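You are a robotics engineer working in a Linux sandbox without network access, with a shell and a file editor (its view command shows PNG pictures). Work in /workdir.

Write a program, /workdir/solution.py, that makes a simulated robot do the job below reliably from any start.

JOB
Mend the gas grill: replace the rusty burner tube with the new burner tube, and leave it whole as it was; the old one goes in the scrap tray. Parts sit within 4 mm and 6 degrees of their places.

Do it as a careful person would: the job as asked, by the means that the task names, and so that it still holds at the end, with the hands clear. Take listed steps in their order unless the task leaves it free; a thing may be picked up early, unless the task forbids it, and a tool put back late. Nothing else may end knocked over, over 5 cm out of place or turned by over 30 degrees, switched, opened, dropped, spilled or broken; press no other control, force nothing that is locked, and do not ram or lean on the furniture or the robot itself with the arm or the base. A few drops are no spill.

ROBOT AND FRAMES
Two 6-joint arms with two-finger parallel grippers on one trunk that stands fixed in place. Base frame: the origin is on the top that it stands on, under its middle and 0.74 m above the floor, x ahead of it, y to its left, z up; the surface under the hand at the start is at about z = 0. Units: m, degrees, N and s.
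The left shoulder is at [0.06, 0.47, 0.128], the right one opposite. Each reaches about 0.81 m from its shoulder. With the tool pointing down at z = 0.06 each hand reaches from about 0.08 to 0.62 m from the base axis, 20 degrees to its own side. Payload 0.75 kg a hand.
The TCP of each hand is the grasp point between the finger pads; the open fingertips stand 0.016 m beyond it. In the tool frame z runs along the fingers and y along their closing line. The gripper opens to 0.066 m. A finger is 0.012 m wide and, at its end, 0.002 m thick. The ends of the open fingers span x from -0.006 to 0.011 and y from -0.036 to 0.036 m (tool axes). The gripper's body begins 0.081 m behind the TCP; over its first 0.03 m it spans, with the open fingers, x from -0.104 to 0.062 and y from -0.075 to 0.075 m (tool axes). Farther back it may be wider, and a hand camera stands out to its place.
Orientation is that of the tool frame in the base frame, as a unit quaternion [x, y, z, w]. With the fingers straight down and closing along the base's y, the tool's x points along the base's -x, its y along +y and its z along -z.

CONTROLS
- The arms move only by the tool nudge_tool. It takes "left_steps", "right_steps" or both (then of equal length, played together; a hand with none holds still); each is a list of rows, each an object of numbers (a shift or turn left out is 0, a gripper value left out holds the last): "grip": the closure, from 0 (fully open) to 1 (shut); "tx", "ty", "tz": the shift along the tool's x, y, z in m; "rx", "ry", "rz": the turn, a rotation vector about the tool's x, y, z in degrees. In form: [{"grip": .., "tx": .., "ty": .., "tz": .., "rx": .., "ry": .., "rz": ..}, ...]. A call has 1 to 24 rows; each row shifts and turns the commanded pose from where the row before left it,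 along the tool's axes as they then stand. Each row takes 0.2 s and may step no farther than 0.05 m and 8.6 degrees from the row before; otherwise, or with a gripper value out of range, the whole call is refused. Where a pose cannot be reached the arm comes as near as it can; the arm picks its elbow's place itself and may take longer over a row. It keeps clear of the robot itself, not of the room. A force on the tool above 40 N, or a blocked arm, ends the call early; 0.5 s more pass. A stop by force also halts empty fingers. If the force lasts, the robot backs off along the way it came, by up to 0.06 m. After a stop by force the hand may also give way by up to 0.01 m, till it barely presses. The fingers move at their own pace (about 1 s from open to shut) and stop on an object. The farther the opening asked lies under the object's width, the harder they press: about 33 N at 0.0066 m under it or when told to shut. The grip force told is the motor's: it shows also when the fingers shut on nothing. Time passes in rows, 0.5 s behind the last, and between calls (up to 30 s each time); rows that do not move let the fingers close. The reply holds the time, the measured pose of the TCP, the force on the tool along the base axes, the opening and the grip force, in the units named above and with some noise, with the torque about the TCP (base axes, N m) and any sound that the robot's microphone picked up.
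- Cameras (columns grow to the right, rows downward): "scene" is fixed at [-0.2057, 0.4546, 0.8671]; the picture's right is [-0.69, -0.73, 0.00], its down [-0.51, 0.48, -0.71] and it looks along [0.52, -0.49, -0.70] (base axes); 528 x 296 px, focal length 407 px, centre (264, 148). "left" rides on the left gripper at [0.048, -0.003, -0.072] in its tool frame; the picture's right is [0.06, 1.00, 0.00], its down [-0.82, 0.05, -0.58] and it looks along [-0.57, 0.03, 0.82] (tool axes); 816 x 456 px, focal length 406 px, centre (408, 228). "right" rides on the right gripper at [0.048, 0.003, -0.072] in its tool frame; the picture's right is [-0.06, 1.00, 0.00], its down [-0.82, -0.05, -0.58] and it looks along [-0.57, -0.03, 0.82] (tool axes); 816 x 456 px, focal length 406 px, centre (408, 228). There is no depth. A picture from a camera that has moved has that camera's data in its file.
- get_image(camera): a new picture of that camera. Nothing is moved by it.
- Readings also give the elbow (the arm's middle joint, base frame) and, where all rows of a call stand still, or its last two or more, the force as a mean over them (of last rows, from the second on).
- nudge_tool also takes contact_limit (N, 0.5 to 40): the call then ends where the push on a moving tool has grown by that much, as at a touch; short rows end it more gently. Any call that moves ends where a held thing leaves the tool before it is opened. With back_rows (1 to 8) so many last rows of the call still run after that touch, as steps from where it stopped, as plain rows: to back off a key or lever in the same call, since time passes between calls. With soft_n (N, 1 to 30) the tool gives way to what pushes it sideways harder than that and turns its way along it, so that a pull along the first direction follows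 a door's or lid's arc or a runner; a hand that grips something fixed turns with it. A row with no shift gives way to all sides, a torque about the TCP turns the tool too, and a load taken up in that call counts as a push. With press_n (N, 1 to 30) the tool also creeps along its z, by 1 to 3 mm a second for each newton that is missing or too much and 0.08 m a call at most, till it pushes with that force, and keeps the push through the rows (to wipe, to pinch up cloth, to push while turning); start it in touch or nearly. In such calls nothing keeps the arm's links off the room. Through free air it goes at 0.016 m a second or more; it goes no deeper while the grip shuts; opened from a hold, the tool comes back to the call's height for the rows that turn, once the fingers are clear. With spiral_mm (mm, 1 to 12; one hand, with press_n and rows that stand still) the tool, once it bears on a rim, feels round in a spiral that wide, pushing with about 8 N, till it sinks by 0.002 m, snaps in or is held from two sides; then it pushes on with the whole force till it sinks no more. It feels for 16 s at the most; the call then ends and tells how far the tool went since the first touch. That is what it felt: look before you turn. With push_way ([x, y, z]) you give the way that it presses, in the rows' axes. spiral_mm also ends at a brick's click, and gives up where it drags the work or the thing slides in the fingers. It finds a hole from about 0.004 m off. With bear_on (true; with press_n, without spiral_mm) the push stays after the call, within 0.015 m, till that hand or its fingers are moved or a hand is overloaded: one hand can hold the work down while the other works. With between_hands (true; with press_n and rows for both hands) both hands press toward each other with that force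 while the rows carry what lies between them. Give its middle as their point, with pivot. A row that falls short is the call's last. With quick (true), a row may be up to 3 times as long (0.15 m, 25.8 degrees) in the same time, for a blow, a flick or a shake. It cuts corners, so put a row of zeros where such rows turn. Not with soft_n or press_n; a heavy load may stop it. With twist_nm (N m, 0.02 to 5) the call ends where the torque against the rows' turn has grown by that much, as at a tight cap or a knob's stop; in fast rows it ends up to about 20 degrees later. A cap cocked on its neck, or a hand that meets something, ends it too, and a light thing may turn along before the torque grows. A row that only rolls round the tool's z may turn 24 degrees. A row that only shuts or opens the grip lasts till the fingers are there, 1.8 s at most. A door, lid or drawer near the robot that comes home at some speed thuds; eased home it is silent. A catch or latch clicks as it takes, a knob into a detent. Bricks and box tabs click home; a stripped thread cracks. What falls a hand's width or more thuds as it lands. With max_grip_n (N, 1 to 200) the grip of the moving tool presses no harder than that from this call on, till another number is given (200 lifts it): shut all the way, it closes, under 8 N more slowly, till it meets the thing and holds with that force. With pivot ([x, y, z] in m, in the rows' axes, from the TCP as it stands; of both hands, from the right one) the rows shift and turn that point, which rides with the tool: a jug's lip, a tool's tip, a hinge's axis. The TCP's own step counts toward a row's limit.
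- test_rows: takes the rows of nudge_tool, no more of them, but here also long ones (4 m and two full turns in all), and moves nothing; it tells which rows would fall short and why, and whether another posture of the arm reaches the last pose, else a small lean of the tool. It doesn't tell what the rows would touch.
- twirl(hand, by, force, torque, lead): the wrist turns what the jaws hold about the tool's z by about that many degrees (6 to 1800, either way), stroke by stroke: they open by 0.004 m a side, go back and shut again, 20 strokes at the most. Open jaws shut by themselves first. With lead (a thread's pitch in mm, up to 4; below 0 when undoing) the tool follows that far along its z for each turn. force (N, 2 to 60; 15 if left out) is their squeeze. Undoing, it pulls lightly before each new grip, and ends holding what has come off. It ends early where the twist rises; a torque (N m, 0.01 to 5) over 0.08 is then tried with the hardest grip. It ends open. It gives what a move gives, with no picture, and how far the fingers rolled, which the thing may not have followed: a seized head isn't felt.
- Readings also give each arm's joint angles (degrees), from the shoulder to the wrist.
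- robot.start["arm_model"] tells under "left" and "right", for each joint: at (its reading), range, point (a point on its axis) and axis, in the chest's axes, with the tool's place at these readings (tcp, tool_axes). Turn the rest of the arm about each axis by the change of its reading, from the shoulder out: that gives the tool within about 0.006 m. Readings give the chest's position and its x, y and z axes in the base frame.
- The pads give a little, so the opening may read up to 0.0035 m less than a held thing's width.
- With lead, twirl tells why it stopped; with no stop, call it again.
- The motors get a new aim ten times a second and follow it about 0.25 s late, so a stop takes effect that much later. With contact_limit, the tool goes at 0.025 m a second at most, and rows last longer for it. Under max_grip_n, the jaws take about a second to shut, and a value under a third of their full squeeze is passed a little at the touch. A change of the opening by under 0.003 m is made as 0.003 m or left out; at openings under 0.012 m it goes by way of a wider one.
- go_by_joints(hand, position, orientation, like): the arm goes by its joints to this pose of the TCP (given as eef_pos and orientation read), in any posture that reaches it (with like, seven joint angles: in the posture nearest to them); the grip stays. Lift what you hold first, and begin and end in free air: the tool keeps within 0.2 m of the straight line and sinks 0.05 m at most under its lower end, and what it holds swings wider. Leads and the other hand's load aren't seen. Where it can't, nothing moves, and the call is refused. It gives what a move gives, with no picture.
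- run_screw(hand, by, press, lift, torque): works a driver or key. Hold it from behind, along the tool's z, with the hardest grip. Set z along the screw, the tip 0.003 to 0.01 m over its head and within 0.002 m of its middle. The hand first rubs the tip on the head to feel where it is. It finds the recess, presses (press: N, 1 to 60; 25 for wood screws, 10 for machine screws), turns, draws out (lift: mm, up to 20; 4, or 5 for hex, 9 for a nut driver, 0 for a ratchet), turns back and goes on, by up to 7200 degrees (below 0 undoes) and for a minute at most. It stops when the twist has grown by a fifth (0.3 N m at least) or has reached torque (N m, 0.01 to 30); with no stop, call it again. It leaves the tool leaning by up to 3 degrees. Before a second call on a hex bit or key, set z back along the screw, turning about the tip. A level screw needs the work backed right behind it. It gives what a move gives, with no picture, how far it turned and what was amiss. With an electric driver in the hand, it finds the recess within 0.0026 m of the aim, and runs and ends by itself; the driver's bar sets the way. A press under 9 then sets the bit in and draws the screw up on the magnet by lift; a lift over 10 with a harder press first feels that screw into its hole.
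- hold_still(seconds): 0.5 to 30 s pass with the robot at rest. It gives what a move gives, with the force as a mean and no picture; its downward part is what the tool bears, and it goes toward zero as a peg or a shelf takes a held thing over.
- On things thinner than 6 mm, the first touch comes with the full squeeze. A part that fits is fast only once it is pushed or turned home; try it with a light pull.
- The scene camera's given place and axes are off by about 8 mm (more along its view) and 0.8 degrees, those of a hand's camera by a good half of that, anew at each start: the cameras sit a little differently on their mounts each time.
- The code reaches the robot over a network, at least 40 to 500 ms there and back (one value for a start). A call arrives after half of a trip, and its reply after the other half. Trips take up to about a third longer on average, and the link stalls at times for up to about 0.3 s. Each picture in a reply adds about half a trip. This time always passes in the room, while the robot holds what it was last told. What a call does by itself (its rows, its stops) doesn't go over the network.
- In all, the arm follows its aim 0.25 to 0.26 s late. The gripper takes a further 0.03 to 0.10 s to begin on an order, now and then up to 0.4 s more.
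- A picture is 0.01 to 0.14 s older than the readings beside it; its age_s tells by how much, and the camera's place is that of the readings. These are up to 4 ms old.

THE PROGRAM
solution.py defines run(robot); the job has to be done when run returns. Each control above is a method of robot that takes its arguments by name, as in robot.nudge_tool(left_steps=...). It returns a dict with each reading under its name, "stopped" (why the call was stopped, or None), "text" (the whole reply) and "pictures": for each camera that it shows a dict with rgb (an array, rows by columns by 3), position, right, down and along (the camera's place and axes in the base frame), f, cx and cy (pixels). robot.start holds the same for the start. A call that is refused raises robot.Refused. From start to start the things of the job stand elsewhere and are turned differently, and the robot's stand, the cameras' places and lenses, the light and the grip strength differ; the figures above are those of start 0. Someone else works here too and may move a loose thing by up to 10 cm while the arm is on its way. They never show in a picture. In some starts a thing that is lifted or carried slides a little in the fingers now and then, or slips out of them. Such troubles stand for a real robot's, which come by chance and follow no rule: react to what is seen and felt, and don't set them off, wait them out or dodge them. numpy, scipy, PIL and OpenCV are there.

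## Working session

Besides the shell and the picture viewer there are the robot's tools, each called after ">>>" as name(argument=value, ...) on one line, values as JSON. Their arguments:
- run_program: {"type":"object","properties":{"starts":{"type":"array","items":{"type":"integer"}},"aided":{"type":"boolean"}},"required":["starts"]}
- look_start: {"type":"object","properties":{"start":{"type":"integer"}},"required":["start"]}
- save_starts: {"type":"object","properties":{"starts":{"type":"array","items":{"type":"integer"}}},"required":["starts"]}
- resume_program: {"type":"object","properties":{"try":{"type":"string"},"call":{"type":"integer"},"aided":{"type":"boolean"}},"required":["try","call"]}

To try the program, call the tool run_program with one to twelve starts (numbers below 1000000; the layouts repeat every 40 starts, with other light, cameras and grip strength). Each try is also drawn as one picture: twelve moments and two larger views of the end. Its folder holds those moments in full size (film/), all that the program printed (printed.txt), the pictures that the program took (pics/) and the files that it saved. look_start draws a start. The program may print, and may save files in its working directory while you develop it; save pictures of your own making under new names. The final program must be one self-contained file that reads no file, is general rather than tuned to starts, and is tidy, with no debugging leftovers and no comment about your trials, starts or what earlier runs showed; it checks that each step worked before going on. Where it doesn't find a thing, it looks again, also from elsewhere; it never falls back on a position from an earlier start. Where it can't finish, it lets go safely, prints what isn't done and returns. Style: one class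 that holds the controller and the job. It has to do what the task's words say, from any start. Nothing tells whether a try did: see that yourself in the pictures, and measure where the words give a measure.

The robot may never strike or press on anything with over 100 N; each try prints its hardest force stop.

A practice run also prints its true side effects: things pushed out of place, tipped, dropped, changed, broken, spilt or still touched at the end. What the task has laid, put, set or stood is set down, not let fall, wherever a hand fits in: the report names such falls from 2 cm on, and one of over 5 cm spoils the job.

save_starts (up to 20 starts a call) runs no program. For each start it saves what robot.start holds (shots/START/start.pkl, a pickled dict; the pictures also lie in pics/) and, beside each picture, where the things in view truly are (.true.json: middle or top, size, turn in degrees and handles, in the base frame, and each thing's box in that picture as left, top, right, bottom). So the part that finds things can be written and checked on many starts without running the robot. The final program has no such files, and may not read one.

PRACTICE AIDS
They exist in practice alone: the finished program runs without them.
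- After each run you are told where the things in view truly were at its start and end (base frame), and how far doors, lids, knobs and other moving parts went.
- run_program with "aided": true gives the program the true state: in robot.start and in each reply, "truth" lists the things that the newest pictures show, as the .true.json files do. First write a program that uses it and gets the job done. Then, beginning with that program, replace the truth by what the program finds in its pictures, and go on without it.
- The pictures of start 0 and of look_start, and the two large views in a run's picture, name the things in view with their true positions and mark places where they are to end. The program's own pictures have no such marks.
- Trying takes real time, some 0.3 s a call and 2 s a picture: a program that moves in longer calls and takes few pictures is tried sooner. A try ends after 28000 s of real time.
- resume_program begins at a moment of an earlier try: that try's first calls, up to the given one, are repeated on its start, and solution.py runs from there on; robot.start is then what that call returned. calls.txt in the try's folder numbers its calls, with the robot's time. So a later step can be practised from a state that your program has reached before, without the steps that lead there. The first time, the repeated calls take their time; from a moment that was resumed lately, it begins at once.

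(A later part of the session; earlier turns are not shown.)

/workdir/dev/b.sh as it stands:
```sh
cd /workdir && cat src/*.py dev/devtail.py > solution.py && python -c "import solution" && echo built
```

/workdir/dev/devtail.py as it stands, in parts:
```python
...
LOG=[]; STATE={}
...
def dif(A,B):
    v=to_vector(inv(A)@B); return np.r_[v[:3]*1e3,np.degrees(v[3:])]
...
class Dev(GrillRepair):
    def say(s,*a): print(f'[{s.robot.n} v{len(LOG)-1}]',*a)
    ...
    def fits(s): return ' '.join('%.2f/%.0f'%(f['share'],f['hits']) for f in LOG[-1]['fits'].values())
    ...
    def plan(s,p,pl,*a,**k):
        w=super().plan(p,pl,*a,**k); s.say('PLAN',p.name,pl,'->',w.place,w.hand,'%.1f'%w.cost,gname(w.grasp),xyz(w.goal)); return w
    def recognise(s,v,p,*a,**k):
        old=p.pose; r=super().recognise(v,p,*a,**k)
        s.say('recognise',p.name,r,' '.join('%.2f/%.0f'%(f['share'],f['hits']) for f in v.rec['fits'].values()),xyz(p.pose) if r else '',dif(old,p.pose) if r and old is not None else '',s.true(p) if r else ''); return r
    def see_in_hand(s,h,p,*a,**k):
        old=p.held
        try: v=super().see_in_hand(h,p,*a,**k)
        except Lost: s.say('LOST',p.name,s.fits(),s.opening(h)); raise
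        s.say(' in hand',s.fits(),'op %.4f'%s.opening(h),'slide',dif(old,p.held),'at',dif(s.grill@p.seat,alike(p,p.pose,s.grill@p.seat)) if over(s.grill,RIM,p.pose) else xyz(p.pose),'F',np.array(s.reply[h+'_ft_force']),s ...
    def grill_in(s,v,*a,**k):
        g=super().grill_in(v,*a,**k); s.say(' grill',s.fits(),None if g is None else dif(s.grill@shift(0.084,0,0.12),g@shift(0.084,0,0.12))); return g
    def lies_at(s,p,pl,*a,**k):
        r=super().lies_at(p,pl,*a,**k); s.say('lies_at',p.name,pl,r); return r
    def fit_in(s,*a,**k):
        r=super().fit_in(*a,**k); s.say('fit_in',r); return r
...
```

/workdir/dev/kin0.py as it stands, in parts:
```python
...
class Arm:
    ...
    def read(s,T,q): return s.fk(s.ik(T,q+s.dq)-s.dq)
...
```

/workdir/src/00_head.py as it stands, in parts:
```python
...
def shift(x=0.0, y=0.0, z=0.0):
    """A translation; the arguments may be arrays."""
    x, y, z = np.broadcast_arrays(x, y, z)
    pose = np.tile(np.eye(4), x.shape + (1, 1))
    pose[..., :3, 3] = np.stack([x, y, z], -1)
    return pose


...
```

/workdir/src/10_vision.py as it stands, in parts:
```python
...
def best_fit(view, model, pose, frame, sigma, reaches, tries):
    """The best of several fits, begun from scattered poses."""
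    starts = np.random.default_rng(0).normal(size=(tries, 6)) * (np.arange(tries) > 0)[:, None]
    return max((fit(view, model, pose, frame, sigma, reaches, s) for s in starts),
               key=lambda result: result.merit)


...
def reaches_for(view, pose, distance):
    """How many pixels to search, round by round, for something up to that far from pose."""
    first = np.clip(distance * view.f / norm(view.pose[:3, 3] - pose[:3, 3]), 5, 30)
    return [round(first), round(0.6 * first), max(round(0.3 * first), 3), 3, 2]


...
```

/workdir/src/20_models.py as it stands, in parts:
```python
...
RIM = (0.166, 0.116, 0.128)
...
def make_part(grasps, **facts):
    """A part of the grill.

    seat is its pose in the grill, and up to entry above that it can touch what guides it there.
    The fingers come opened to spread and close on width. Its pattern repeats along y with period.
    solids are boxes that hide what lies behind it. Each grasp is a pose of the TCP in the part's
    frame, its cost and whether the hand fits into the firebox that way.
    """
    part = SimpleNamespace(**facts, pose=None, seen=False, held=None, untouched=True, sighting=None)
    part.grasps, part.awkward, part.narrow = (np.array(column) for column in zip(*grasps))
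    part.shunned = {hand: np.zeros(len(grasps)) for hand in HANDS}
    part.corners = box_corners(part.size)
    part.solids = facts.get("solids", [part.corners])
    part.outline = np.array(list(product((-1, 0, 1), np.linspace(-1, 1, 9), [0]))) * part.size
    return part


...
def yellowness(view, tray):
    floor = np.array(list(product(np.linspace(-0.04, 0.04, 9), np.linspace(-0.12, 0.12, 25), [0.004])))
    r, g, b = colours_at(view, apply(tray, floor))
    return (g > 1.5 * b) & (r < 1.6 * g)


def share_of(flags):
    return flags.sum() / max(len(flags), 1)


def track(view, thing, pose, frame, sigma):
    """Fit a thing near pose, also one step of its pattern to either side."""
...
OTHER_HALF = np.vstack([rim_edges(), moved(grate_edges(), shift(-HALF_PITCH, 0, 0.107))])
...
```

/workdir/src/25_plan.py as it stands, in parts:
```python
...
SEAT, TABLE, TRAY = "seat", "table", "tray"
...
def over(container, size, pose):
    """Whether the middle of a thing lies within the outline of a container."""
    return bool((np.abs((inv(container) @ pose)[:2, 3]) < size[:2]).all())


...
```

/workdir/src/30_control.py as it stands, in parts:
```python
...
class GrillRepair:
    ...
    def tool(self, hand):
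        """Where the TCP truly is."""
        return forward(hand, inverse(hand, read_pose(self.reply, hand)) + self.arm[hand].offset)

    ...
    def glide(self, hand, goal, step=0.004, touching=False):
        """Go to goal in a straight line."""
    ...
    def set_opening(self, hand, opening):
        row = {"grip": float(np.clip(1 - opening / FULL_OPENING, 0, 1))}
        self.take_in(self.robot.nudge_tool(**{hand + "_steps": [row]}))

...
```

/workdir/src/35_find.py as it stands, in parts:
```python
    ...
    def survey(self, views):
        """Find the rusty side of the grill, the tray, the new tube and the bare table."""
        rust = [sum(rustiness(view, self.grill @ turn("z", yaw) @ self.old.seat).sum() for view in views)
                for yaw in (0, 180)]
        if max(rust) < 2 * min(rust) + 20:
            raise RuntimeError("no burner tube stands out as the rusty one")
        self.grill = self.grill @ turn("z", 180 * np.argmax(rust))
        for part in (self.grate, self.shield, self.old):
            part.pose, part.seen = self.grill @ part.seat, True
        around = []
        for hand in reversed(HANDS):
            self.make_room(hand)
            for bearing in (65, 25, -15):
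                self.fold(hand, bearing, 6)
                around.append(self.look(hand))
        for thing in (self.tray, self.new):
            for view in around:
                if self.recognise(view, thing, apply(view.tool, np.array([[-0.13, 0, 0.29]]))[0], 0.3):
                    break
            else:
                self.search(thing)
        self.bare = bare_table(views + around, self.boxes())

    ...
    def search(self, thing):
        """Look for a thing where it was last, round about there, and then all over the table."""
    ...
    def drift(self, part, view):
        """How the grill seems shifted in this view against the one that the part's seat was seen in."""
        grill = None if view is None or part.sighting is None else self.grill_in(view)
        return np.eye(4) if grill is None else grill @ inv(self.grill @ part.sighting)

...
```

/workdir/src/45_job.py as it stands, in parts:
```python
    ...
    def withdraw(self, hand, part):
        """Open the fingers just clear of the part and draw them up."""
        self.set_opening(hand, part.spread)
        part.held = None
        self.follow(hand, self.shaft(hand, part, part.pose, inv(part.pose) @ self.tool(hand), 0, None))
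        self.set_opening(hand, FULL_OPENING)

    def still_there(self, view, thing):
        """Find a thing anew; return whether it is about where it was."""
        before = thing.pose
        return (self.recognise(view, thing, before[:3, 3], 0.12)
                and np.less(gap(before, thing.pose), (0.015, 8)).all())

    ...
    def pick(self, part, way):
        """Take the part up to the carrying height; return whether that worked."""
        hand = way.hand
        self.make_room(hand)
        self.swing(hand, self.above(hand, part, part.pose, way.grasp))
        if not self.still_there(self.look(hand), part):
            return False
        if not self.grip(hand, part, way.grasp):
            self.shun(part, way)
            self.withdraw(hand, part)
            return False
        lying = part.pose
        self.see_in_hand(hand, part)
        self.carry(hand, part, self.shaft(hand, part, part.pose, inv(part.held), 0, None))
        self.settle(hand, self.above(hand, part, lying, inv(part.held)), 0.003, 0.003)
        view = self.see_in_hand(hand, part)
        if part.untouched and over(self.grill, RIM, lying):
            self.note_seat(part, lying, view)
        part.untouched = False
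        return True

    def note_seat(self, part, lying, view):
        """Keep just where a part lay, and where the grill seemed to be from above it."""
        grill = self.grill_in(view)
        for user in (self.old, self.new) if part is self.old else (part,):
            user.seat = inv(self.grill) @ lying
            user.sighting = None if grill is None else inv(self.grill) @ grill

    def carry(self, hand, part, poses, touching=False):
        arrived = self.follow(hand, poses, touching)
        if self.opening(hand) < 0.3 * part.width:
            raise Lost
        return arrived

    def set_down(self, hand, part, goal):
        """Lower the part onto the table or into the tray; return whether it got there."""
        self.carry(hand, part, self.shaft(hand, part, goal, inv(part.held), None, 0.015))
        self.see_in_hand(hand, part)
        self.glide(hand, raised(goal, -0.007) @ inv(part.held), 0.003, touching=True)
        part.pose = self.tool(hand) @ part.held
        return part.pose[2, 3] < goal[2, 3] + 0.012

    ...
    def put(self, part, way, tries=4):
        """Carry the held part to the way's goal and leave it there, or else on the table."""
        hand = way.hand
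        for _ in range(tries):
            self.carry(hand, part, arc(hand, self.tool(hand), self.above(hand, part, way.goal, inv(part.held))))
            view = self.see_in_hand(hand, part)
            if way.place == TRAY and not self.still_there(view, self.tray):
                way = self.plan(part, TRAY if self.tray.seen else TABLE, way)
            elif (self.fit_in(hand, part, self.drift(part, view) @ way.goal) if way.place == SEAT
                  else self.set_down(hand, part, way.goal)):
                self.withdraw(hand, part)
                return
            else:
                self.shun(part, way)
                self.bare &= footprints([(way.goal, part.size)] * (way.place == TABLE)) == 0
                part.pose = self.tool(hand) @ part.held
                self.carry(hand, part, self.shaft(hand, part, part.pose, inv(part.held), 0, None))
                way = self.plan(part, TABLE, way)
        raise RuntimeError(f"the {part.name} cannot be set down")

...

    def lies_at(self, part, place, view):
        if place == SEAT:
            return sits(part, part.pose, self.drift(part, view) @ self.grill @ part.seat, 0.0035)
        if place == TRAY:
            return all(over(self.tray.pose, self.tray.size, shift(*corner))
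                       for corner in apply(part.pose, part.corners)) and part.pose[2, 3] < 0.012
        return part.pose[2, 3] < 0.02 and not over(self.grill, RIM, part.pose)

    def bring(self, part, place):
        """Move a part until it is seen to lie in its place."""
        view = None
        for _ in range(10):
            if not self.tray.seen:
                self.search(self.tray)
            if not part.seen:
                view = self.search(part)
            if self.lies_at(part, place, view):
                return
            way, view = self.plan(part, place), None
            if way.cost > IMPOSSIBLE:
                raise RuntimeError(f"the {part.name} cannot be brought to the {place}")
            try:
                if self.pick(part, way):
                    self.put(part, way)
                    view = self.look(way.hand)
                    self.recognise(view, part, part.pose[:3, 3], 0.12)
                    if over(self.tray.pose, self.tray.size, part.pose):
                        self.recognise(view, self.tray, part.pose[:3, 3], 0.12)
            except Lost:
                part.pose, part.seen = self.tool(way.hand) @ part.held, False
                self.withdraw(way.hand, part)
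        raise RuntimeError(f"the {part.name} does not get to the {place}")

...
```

View /workdir/runs/016_start3/film.png

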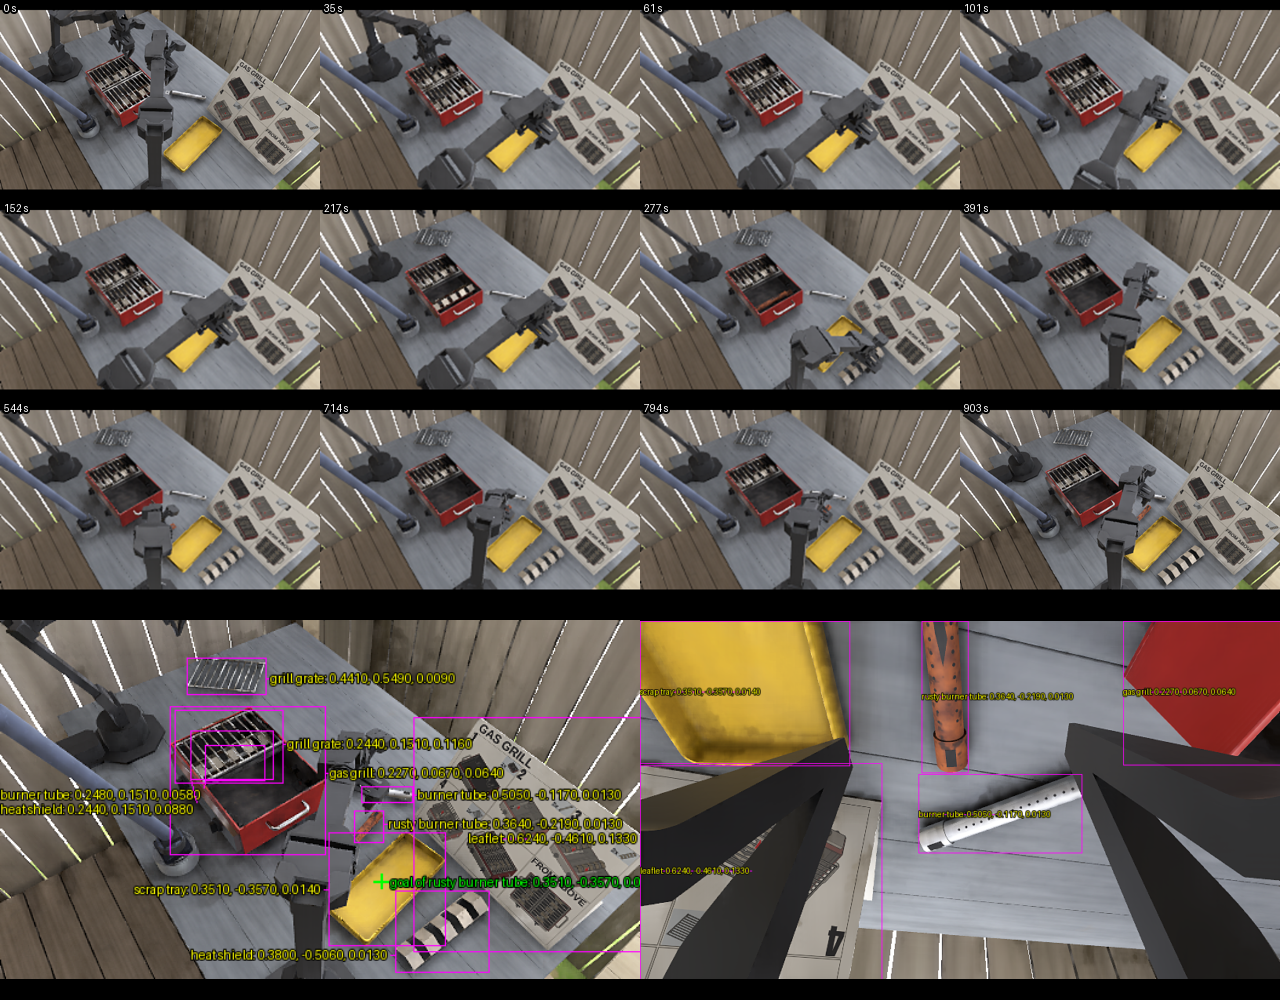

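```bash
cd /workdir && python - <<'E'
p='src/20_models.py'; s=open(p).read()
s=s.replace(", untouched=True, sighting=None)",", untouched=True)")
open(p,'w').write(s)
p='src/35_find.py'; s=open(p).read()
a=s.index('    def grill_in'); b=s.index('    def see_in_hand')
s=s[:a]+'''    def grill_stays(self, view):
        """Whether what shows of the grill past a held part is where it should be."""
        result = best_fit(view, OTHER_HALF, self.grill, self.grill @ shift(z=RIM[2]),
                          (0.002, 0.002, 0.002, 0.4, 0.4, 0.5), reaches_for(view, view.tool, 0.004), 5)
        return result.share > 0.3

    def tray_stays(self, view):
        """Whether what shows of the tray past a held part is where it should be."""
        pose = self.tray.pose
        result = track(view, self.tray, pose, pose, (0.003, 0.003, 0.002, 1, 1, 1.5))
        return result.share > 0.5 and share_of(yellowness(view, pose)) > 0.8

'''+s[b:]
open(p,'w').write(s)
p='src/45_job.py'; s=open(p).read()
s=s.replace('''        """Open the fingers just clear of the part and draw them up."""
        self.set_opening(hand, part.spread)
''','''        """Stop pressing, open the fingers just clear of the part and draw them up."""
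        self.glide(hand, self.tool(hand), touching=True)
        self.set_opening(hand, part.spread)
''')
s=s.replace('''        view = self.see_in_hand(hand, part)
        if part.untouched and over(self.grill, RIM, lying):
            self.note_seat(part, lying, view)
        part.untouched = False
        return True
''','''        self.see_in_hand(hand, part)
        return True
''')
s=s.replace('''        lying = part.pose
        self.see_in_hand(hand, part)
''','''        lying = self.see_in_hand(hand, part) and part.pose
        if part.untouched and over(self.grill, RIM, lying):
            for user in (self.old, self.new) if part is self.old else (part,):
                user.seat = inv(self.grill) @ lying
        part.untouched = False
''').replace('''        lying = self.see_in_hand(hand, part) and part.pose
''','''        self.see_in_hand(hand, part)
        lying = part.pose
''')
a=s.index('    def note_seat'); b=s.index('    def carry')
s=s[:a]+s[b:]
s=s.replace("if way.place == TRAY and not self.still_there(view, self.tray):","if way.place == TRAY and not self.tray_stays(view):\n                self.tray.seen = False")
s=s.replace("way = self.plan(part, TRAY if self.tray.seen else TABLE, way)","way = self.plan(part, TABLE, way)")
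s=s.replace("            elif (self.fit_in(hand, part, self.drift(part, view) @ way.goal) if way.place == SEAT\n                  else self.set_down(hand, part, way.goal)):",
"            elif way.place == SEAT and not self.grill_stays(view) and False:\n                pass\n            elif (self.fit_in if way.place == SEAT else self.set_down)(hand, part, way.goal):")
s=s.replace("def lies_at(self, part, place, view):","def lies_at(self, part, place):").replace("self.drift(part, view) @ self.grill @ part.seat","self.grill @ part.seat")
s=s.replace("        view = None\n        for _ in range(10)","        for _ in range(10)").replace("view = self.search(part)","self.search(part)").replace("self.lies_at(part, place, view)","self.lies_at(part, place)").replace("way, view = self.plan(part, place), None","way = self.plan(part, place)")
s=s.replace('''                    if over(self.tray.pose, self.tray.size, part.pose):
                        self.recognise(view, self.tray, part.pose[:3, 3], 0.12)
''','''                    if over(self.tray.pose, self.tray.size, part.pose):
                        self.search(self.tray)
''')
open(p,'w').write(s)
p='dev/devtail.py'; s=open(p).read()
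a=s.index('    def grill_in'); b=s.index('    def lies_at')
s=s[:a]+'''    def grill_stays(s,v,*a,**k):
        g=super().grill_stays(v,*a,**k); f=LOG[-1]['fits'].get(len(OTHER_HALF)); s.say(' grill_stays',g,s.fits(),dif(s.grill@shift(0.084,0,0.12),f['pose']@shift(0.084,0,0.12))); return g
    def tray_stays(s,v,*a,**k):
        g=super().tray_stays(v,*a,**k); s.say(' tray_stays',g,s.fits(),'%.2f'%share_of(yellowness(v,s.tray.pose))); return g
    def follow(s,h,poses,touching=False):
        r=super().follow(h,poses,touching)
        if touching: s.say('  touch miss',(s.tool(h)[:3,3]-poses[-1][:3,3])*1e3,'F',np.array(s.reply[h+'_ft_force']))
        return r
'''+s[b:]
open(p,'w').write(s)
E
bash dev/b.sh; sed -n 220,232p runs/016_start3/calls.txt | cut -c1-300
```

```text
built
220 470.5 s nudge_tool
221 470.8 s get_image
222 472.2 s hold_still
223 477.3 s nudge_tool
224 477.6 s get_image
225 479.0 s hold_still
226 481.6 s nudge_tool
227 482.6 s nudge_tool
228 486.0 s nudge_tool
229 489.1 s nudge_tool
230 490.4 s nudge_tool
231 490.6 s get_image
232 492.9 s hold_still
```

>>> run_program(starts=[3,13], aided=true)

```text
start 3: the program ran to its end; ended at 817 s after 398 calls; force stops 0; side effects: none; picture: runs/017_start3/film.png
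truly, at the start (base frame, m): gas grill middle [0.227, 0.067, 0.064], turned -89.0 degrees; burner tube middle [0.248, 0.151, 0.058], turned -89.0 degrees; heat shield middle [0.244, 0.151, 0.088], turned -89.0 degrees; grill grate middle [0.244, 0.151, 0.116], turned -89.0 degrees; burner tube middle [0.505, -0.117, 0.013], turned 39.0 degrees; heat shield middle [0.247, -0.017, 0.088], turned -89.0 degrees; grill grate middle [0.247, -0.017, 0.116], turned -89.0 degrees; rusty burner tube middle [0.251, -0.017, 0.058], turned -89.0 degrees; scrap tray top [0.351, -0.357, 0.004], turned 99.0 degrees; scrap tray middle [0.351, -0.357, 0.014], turned 99.0 degrees
truly, at the end (base frame, m): gas grill middle [0.227, 0.067, 0.064], turned -89.0 degrees; burner tube middle [0.248, 0.151, 0.058], turned -89.0 degrees; heat shield middle [0.244, 0.151, 0.088], turned -89.0 degrees; grill grate middle [0.244, 0.151, 0.116], turned -89.0 degrees; burner tube middle [0.252, -0.017, 0.058], turned -89.0 degrees; heat shield middle [0.248, -0.016, 0.088], turned -89.0 degrees; grill grate middle [0.246, -0.017, 0.116], turned -89.0 degrees; rusty burner tube middle [0.349, -0.358, 0.017], turned -81.0 degrees; scrap tray top [0.351, -0.357, 0.004], turned 99.0 degrees; scrap tray middle [0.351, -0.357, 0.014], turned 99.0 degrees; leaflet middle [0.624, -0.461, 0.133], turned -91.0 degrees
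]   touch miss [-0.2  2.2  4.2] F [ 0.6  1.5 11.2]
[341 v81]  in hand 0.88/104 op 0.0557 slide [ 0.   0.  -0.  -0.1 -0.1 -0. ] at [-2.1 -0.1 -0.3 -0.1  0.2  0.2] F [ 0.6  1.5 11.2] TRUE err [-4.1 -0.2 -0.1] yaw 0 tilt 0
[341 v81] fit_in True
[343 v81]   touch miss [1.5 0.1 1.8] F [-2.7 -3.2 -2.7]
[347 v82] recognise heat shield True 0.88/107 (0.243 -0.016 0.076 yaw -89 tilt 0.2) [ 0.3  0.7  1.2 -0.2  0.  -0.1] TRUE err [-5.3 -0.4  1.1] yaw -0 tilt 0
[347 v82] lies_at heat shield seat True
[347 v82] lies_at grate seat False
[347 v82] PLAN grate seat -> seat left 2.1 (-0 p16 r0 y0) (0.240 -0.016 0.108 yaw -89 tilt 0.3)
[352 v83] recognise grate True 0.86/115 (0.410 0.383 -0.000 yaw 45 tilt 0.8) [ 0.2 -0.1 -0.1  0.1 -0.   0.1] TRUE err [-2.8 -1.7 -0.5] yaw 0 tilt 0
[357 v84]   settle 2 [ 0.8 -0.3  0.5] 0.24
[360 v84]   settle 3 [-0.3  0.7 -0. ] 0.28
[362 v85]  in hand 0.56/50 op 0.0484 slide [ 0.  0.  0. -0. -0. -0.] at (0.410 0.382 -0.001 yaw 45 tilt 0.2) F [ 0.8 -1.6  5.7] TRUE err [-2.2 -2.6 -0.7] yaw 0 tilt 0
[365 v85]   settle 1 [-1.4 -1.   1.6] 0.28
[366 v86]  in hand 0.49/46 op 0.0484 slide [ 0.  0.  0. -0. -0. -0.] at (0.409 0.382 0.148 yaw 45 tilt 0.2) F [ 1.9  0.1 -4.3] TRUE err [-2.2 -3.  -0.2] yaw 0 tilt 0
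[370 v87]  in hand 0.77/70 op 0.0484 slide [-0.3  1.1 -0.2 -0.   0.1 -0.1] at [-2.6  2.  32.2  1.2  1.6  0.3] F [-2.5  4.5 -5.5] TRUE err [-6.4 -0.7  1.1] yaw 0 tilt 2
[370 v87]  grill_stays True 0.77/70 0.78/16 [ 0.5 -1.8 -1.2 -0.2  0.  -0.1]
[376 v87]   settle 6 [ 0.1 -0.6  0.2] 0.21
[378 v88]  in hand 0.79/71 op 0.0484 slide [-0.3 -0.  -0.   0.  -0.1  0.1] at [-0.3 -1.1 32.9  0.2 -0.2 -0.3] F [-0.2  0.2 -2.2] TRUE err [-6.3  0.3  0.8] yaw -0 tilt 0
[384 v88]   settle 6 [-0.2  0.4  0.5] 0.16
[385 v88]   touch miss [ 0.5 -1.7  6.5] F [-0.5 -0.9  0.6]
[386 v89]  in hand 0.76/68 op 0.0484 slide [-0.7 -0.5 -0.5 -1.5  0.9  0.3] at [ 0.6 -1.9  2.5 -1.1  0.1  0. ] F [-0.5 -0.9  0.6] TRUE err [-6.9  0.1  1.5] yaw -0 tilt 1
[388 v89]   touch miss [ 1.  -0.5  4.2] F [ 2.2 -6.3 -0.8]
[389 v90]  in hand 0.78/69 op 0.0482 slide [-0.3 -0.1  0.4 -0.4  0.6  0.1] at [-0.1 -1.1  0.1 -0.   0.1 -0.3] F [ 2.2 -6.3 -0.8] TRUE err [-6.3  0.9  1.1] yaw -0 tilt 0
[389 v90] fit_in True
[391 v90]   touch miss [0.5 0.1 0.5] F [-0.4  0.1 -5.1]
[395 v91] recognise grate True 0.88/109 (0.240 -0.016 0.108 yaw -89 tilt 0.4) [ 0.   1.  -0.   0.1 -0.3  0.4] TRUE err [-6.3  0.9  1. ] yaw -0 tilt 0
[395 v91] lies_at grate seat True
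DONE
calls 398 views 92 t 816.5 real 629 cpu 55

start 13: the program ran to its end; ended at 881 s after 458 calls; force stops 0; side effects: none; picture: runs/017_start13/film.png
truly, at the start (base frame, m): gas grill middle [0.447, 0.142, 0.064], turned -126.0 degrees; burner tube middle [0.515, 0.196, 0.058], turned -126.0 degrees; heat shield middle [0.512, 0.199, 0.088], turned -126.0 degrees; grill grate middle [0.512, 0.199, 0.116], turned -126.0 degrees; burner tube middle [0.282, -0.214, 0.013], turned -64.0 degrees; heat shield middle [0.412, 0.063, 0.088], turned -126.0 degrees; grill grate middle [0.412, 0.063, 0.116], turned -126.0 degrees; rusty burner tube middle [0.415, 0.061, 0.058], turned -126.0 degrees; scrap tray top [0.35, -0.385, 0.004], turned -90.0 degrees; scrap tray middle [0.35, -0.385, 0.014], turned -90.0 degrees; leaflet middle [0.662, -0.362, 0.133], turned -80.0 degrees
truly, at the end (base frame, m): gas grill middle [0.444, 0.143, 0.064], turned -128.0 degrees; burner tube middle [0.513, 0.196, 0.058], turned -128.0 degrees; heat shield middle [0.51, 0.198, 0.088], turned -128.0 degrees; grill grate middle [0.509, 0.198, 0.116], turned -128.0 degrees; burner tube middle [0.54, 0.579, 0.013], turned -149.0 degrees; heat shield middle [0.134, 0.192, 0.013], turned 164.0 degrees; grill grate middle [0.366, 0.448, 0.009], turned -46.0 degrees; rusty burner tube middle [0.356, -0.379, 0.017], turned 90.0 degrees; scrap tray top [0.352, -0.385, 0.004], turned -90.0 degrees; scrap tray middle [0.352, -0.385, 0.014], turned -90.0 degrees; leaflet middle [0.662, -0.362, 0.133], turned -80.0 degrees
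 F [ 3.6 -4.6  5.9]
[387 v87]  in hand 0.19/21 op 0.0170 slide [-0. -0.  0. -0. -0. -0.] at [ 4.1  0.2  7.   1.  -0.2 -0.3] F [ 3.6 -4.6  5.9] TRUE err [  4.6   1.2 -15.1] yaw 10 tilt 36
[390 v88]  in hand 0.17/17 op 0.0170 slide [-0. -0.  0. -0. -0. -0.] at [ 0.5  0.7 36.4  1.3 -0.  -0.2] F [ 5.6 -3.6 -5.2] TRUE err [  5.4   0.9 -12.8] yaw -1 tilt 36
[397 v88]   settle 7 [ 0.4 -0.1  0.8] 0.50
[398 v88]   touch miss [-1.5 -2.7 13.5] F [-3.3  4.  16.7]
[399 v89]  in hand 0.21/26 op 0.0170 slide [-0. -0.  0. -0. -0. -0.] at [ 1.8  0.1  9.4  0.9 -0.1 -0.9] F [-3.3  4.  16.7] TRUE err [  3.9   1.1 -14.8] yaw 6 tilt 37
[401 v89]   touch miss [-1.3 -2.3  6.2] F [ 7.  -9.1 -6.3]
[402 v90]  in hand 0.25/28 op 0.0170 slide [-0. -0.  0. -0. -0. -0.] at [ 3.   0.2  1.1  0.8 -0.  -0.9] F [ 7.  -9.1 -6.3] TRUE err [  4.2   1.  -14. ] yaw 2 tilt 37
[404 v90] fit_in False
[405 v90] PLAN new tube table -> table left 1.9 (+90 p15 r-7 y-0) (0.525 0.590 0.000 yaw 30 tilt 0.0)
[408 v91]  in hand 0.16/16 op 0.0158 slide [-0. -0.  0. -0. -0. -0.] at (0.526 0.585 0.137 yaw 30 tilt 1.8) F [-4.7 -1.3 -1.7] TRUE err [ -9.8  19.5 -18.6] yaw -48 tilt 76
[411 v92]  in hand 0.14/14 op 0.0158 slide [-0. -0.  0. -0. -0. -0.] at (0.524 0.593 0.015 yaw 30 tilt 0.5) F [ 0.2  1.8 -0.7] TRUE err [ -9.5  19.5 -17.9] yaw -46 tilt 74
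[413 v92]   touch miss [1.1 2.2 4.7] F [-1.6  0.7  6.6]
[414 v92]   touch miss [0.2 0.  0.2] F [-0.2  0.5  1.4]
[419 v93] recognise new tube False 0.25/30   
[423 v94] recognise new tube False 0.35/95   
[426 v95] recognise new tube False 0.33/74   
[430 v96] recognise new tube False 0.42/69   
[435 v97] recognise new tube False 0.00/0   
[438 v98] recognise new tube False 0.00/0   
[441 v99] recognise new tube False 0.00/0   
[444 v100] recognise new tube False 0.00/0   
[449 v101] recognise new tube False 0.32/87   
[452 v102] recognise new tube False 0.34/54   
[455 v103] recognise new tube False 0.41/102   
[458 v104] recognise new tube False 0.41/101   
Traceback (most recent call last):
  File "solution.py", line 1392, in run
    try: x.mend(); print('DONE')
         ~~~~~~^^
  File "solution.py", line 1311, in mend
    self.bring(self.new, SEAT)
    ~~~~~~~~~~^^^^^^^^^^^^^^^^
  File "solution.py", line 1286, in bring
    self.search(part)
    ~~~~~~~~~~~^^^^^^
  File "solution.py", line 1058, in search
    raise RuntimeError(f"the {thing.name} is nowhere to be seen")
RuntimeError: the new tube is nowhere to be seen
calls 458 views 105 t 880.2 real 701 cpu 59
```

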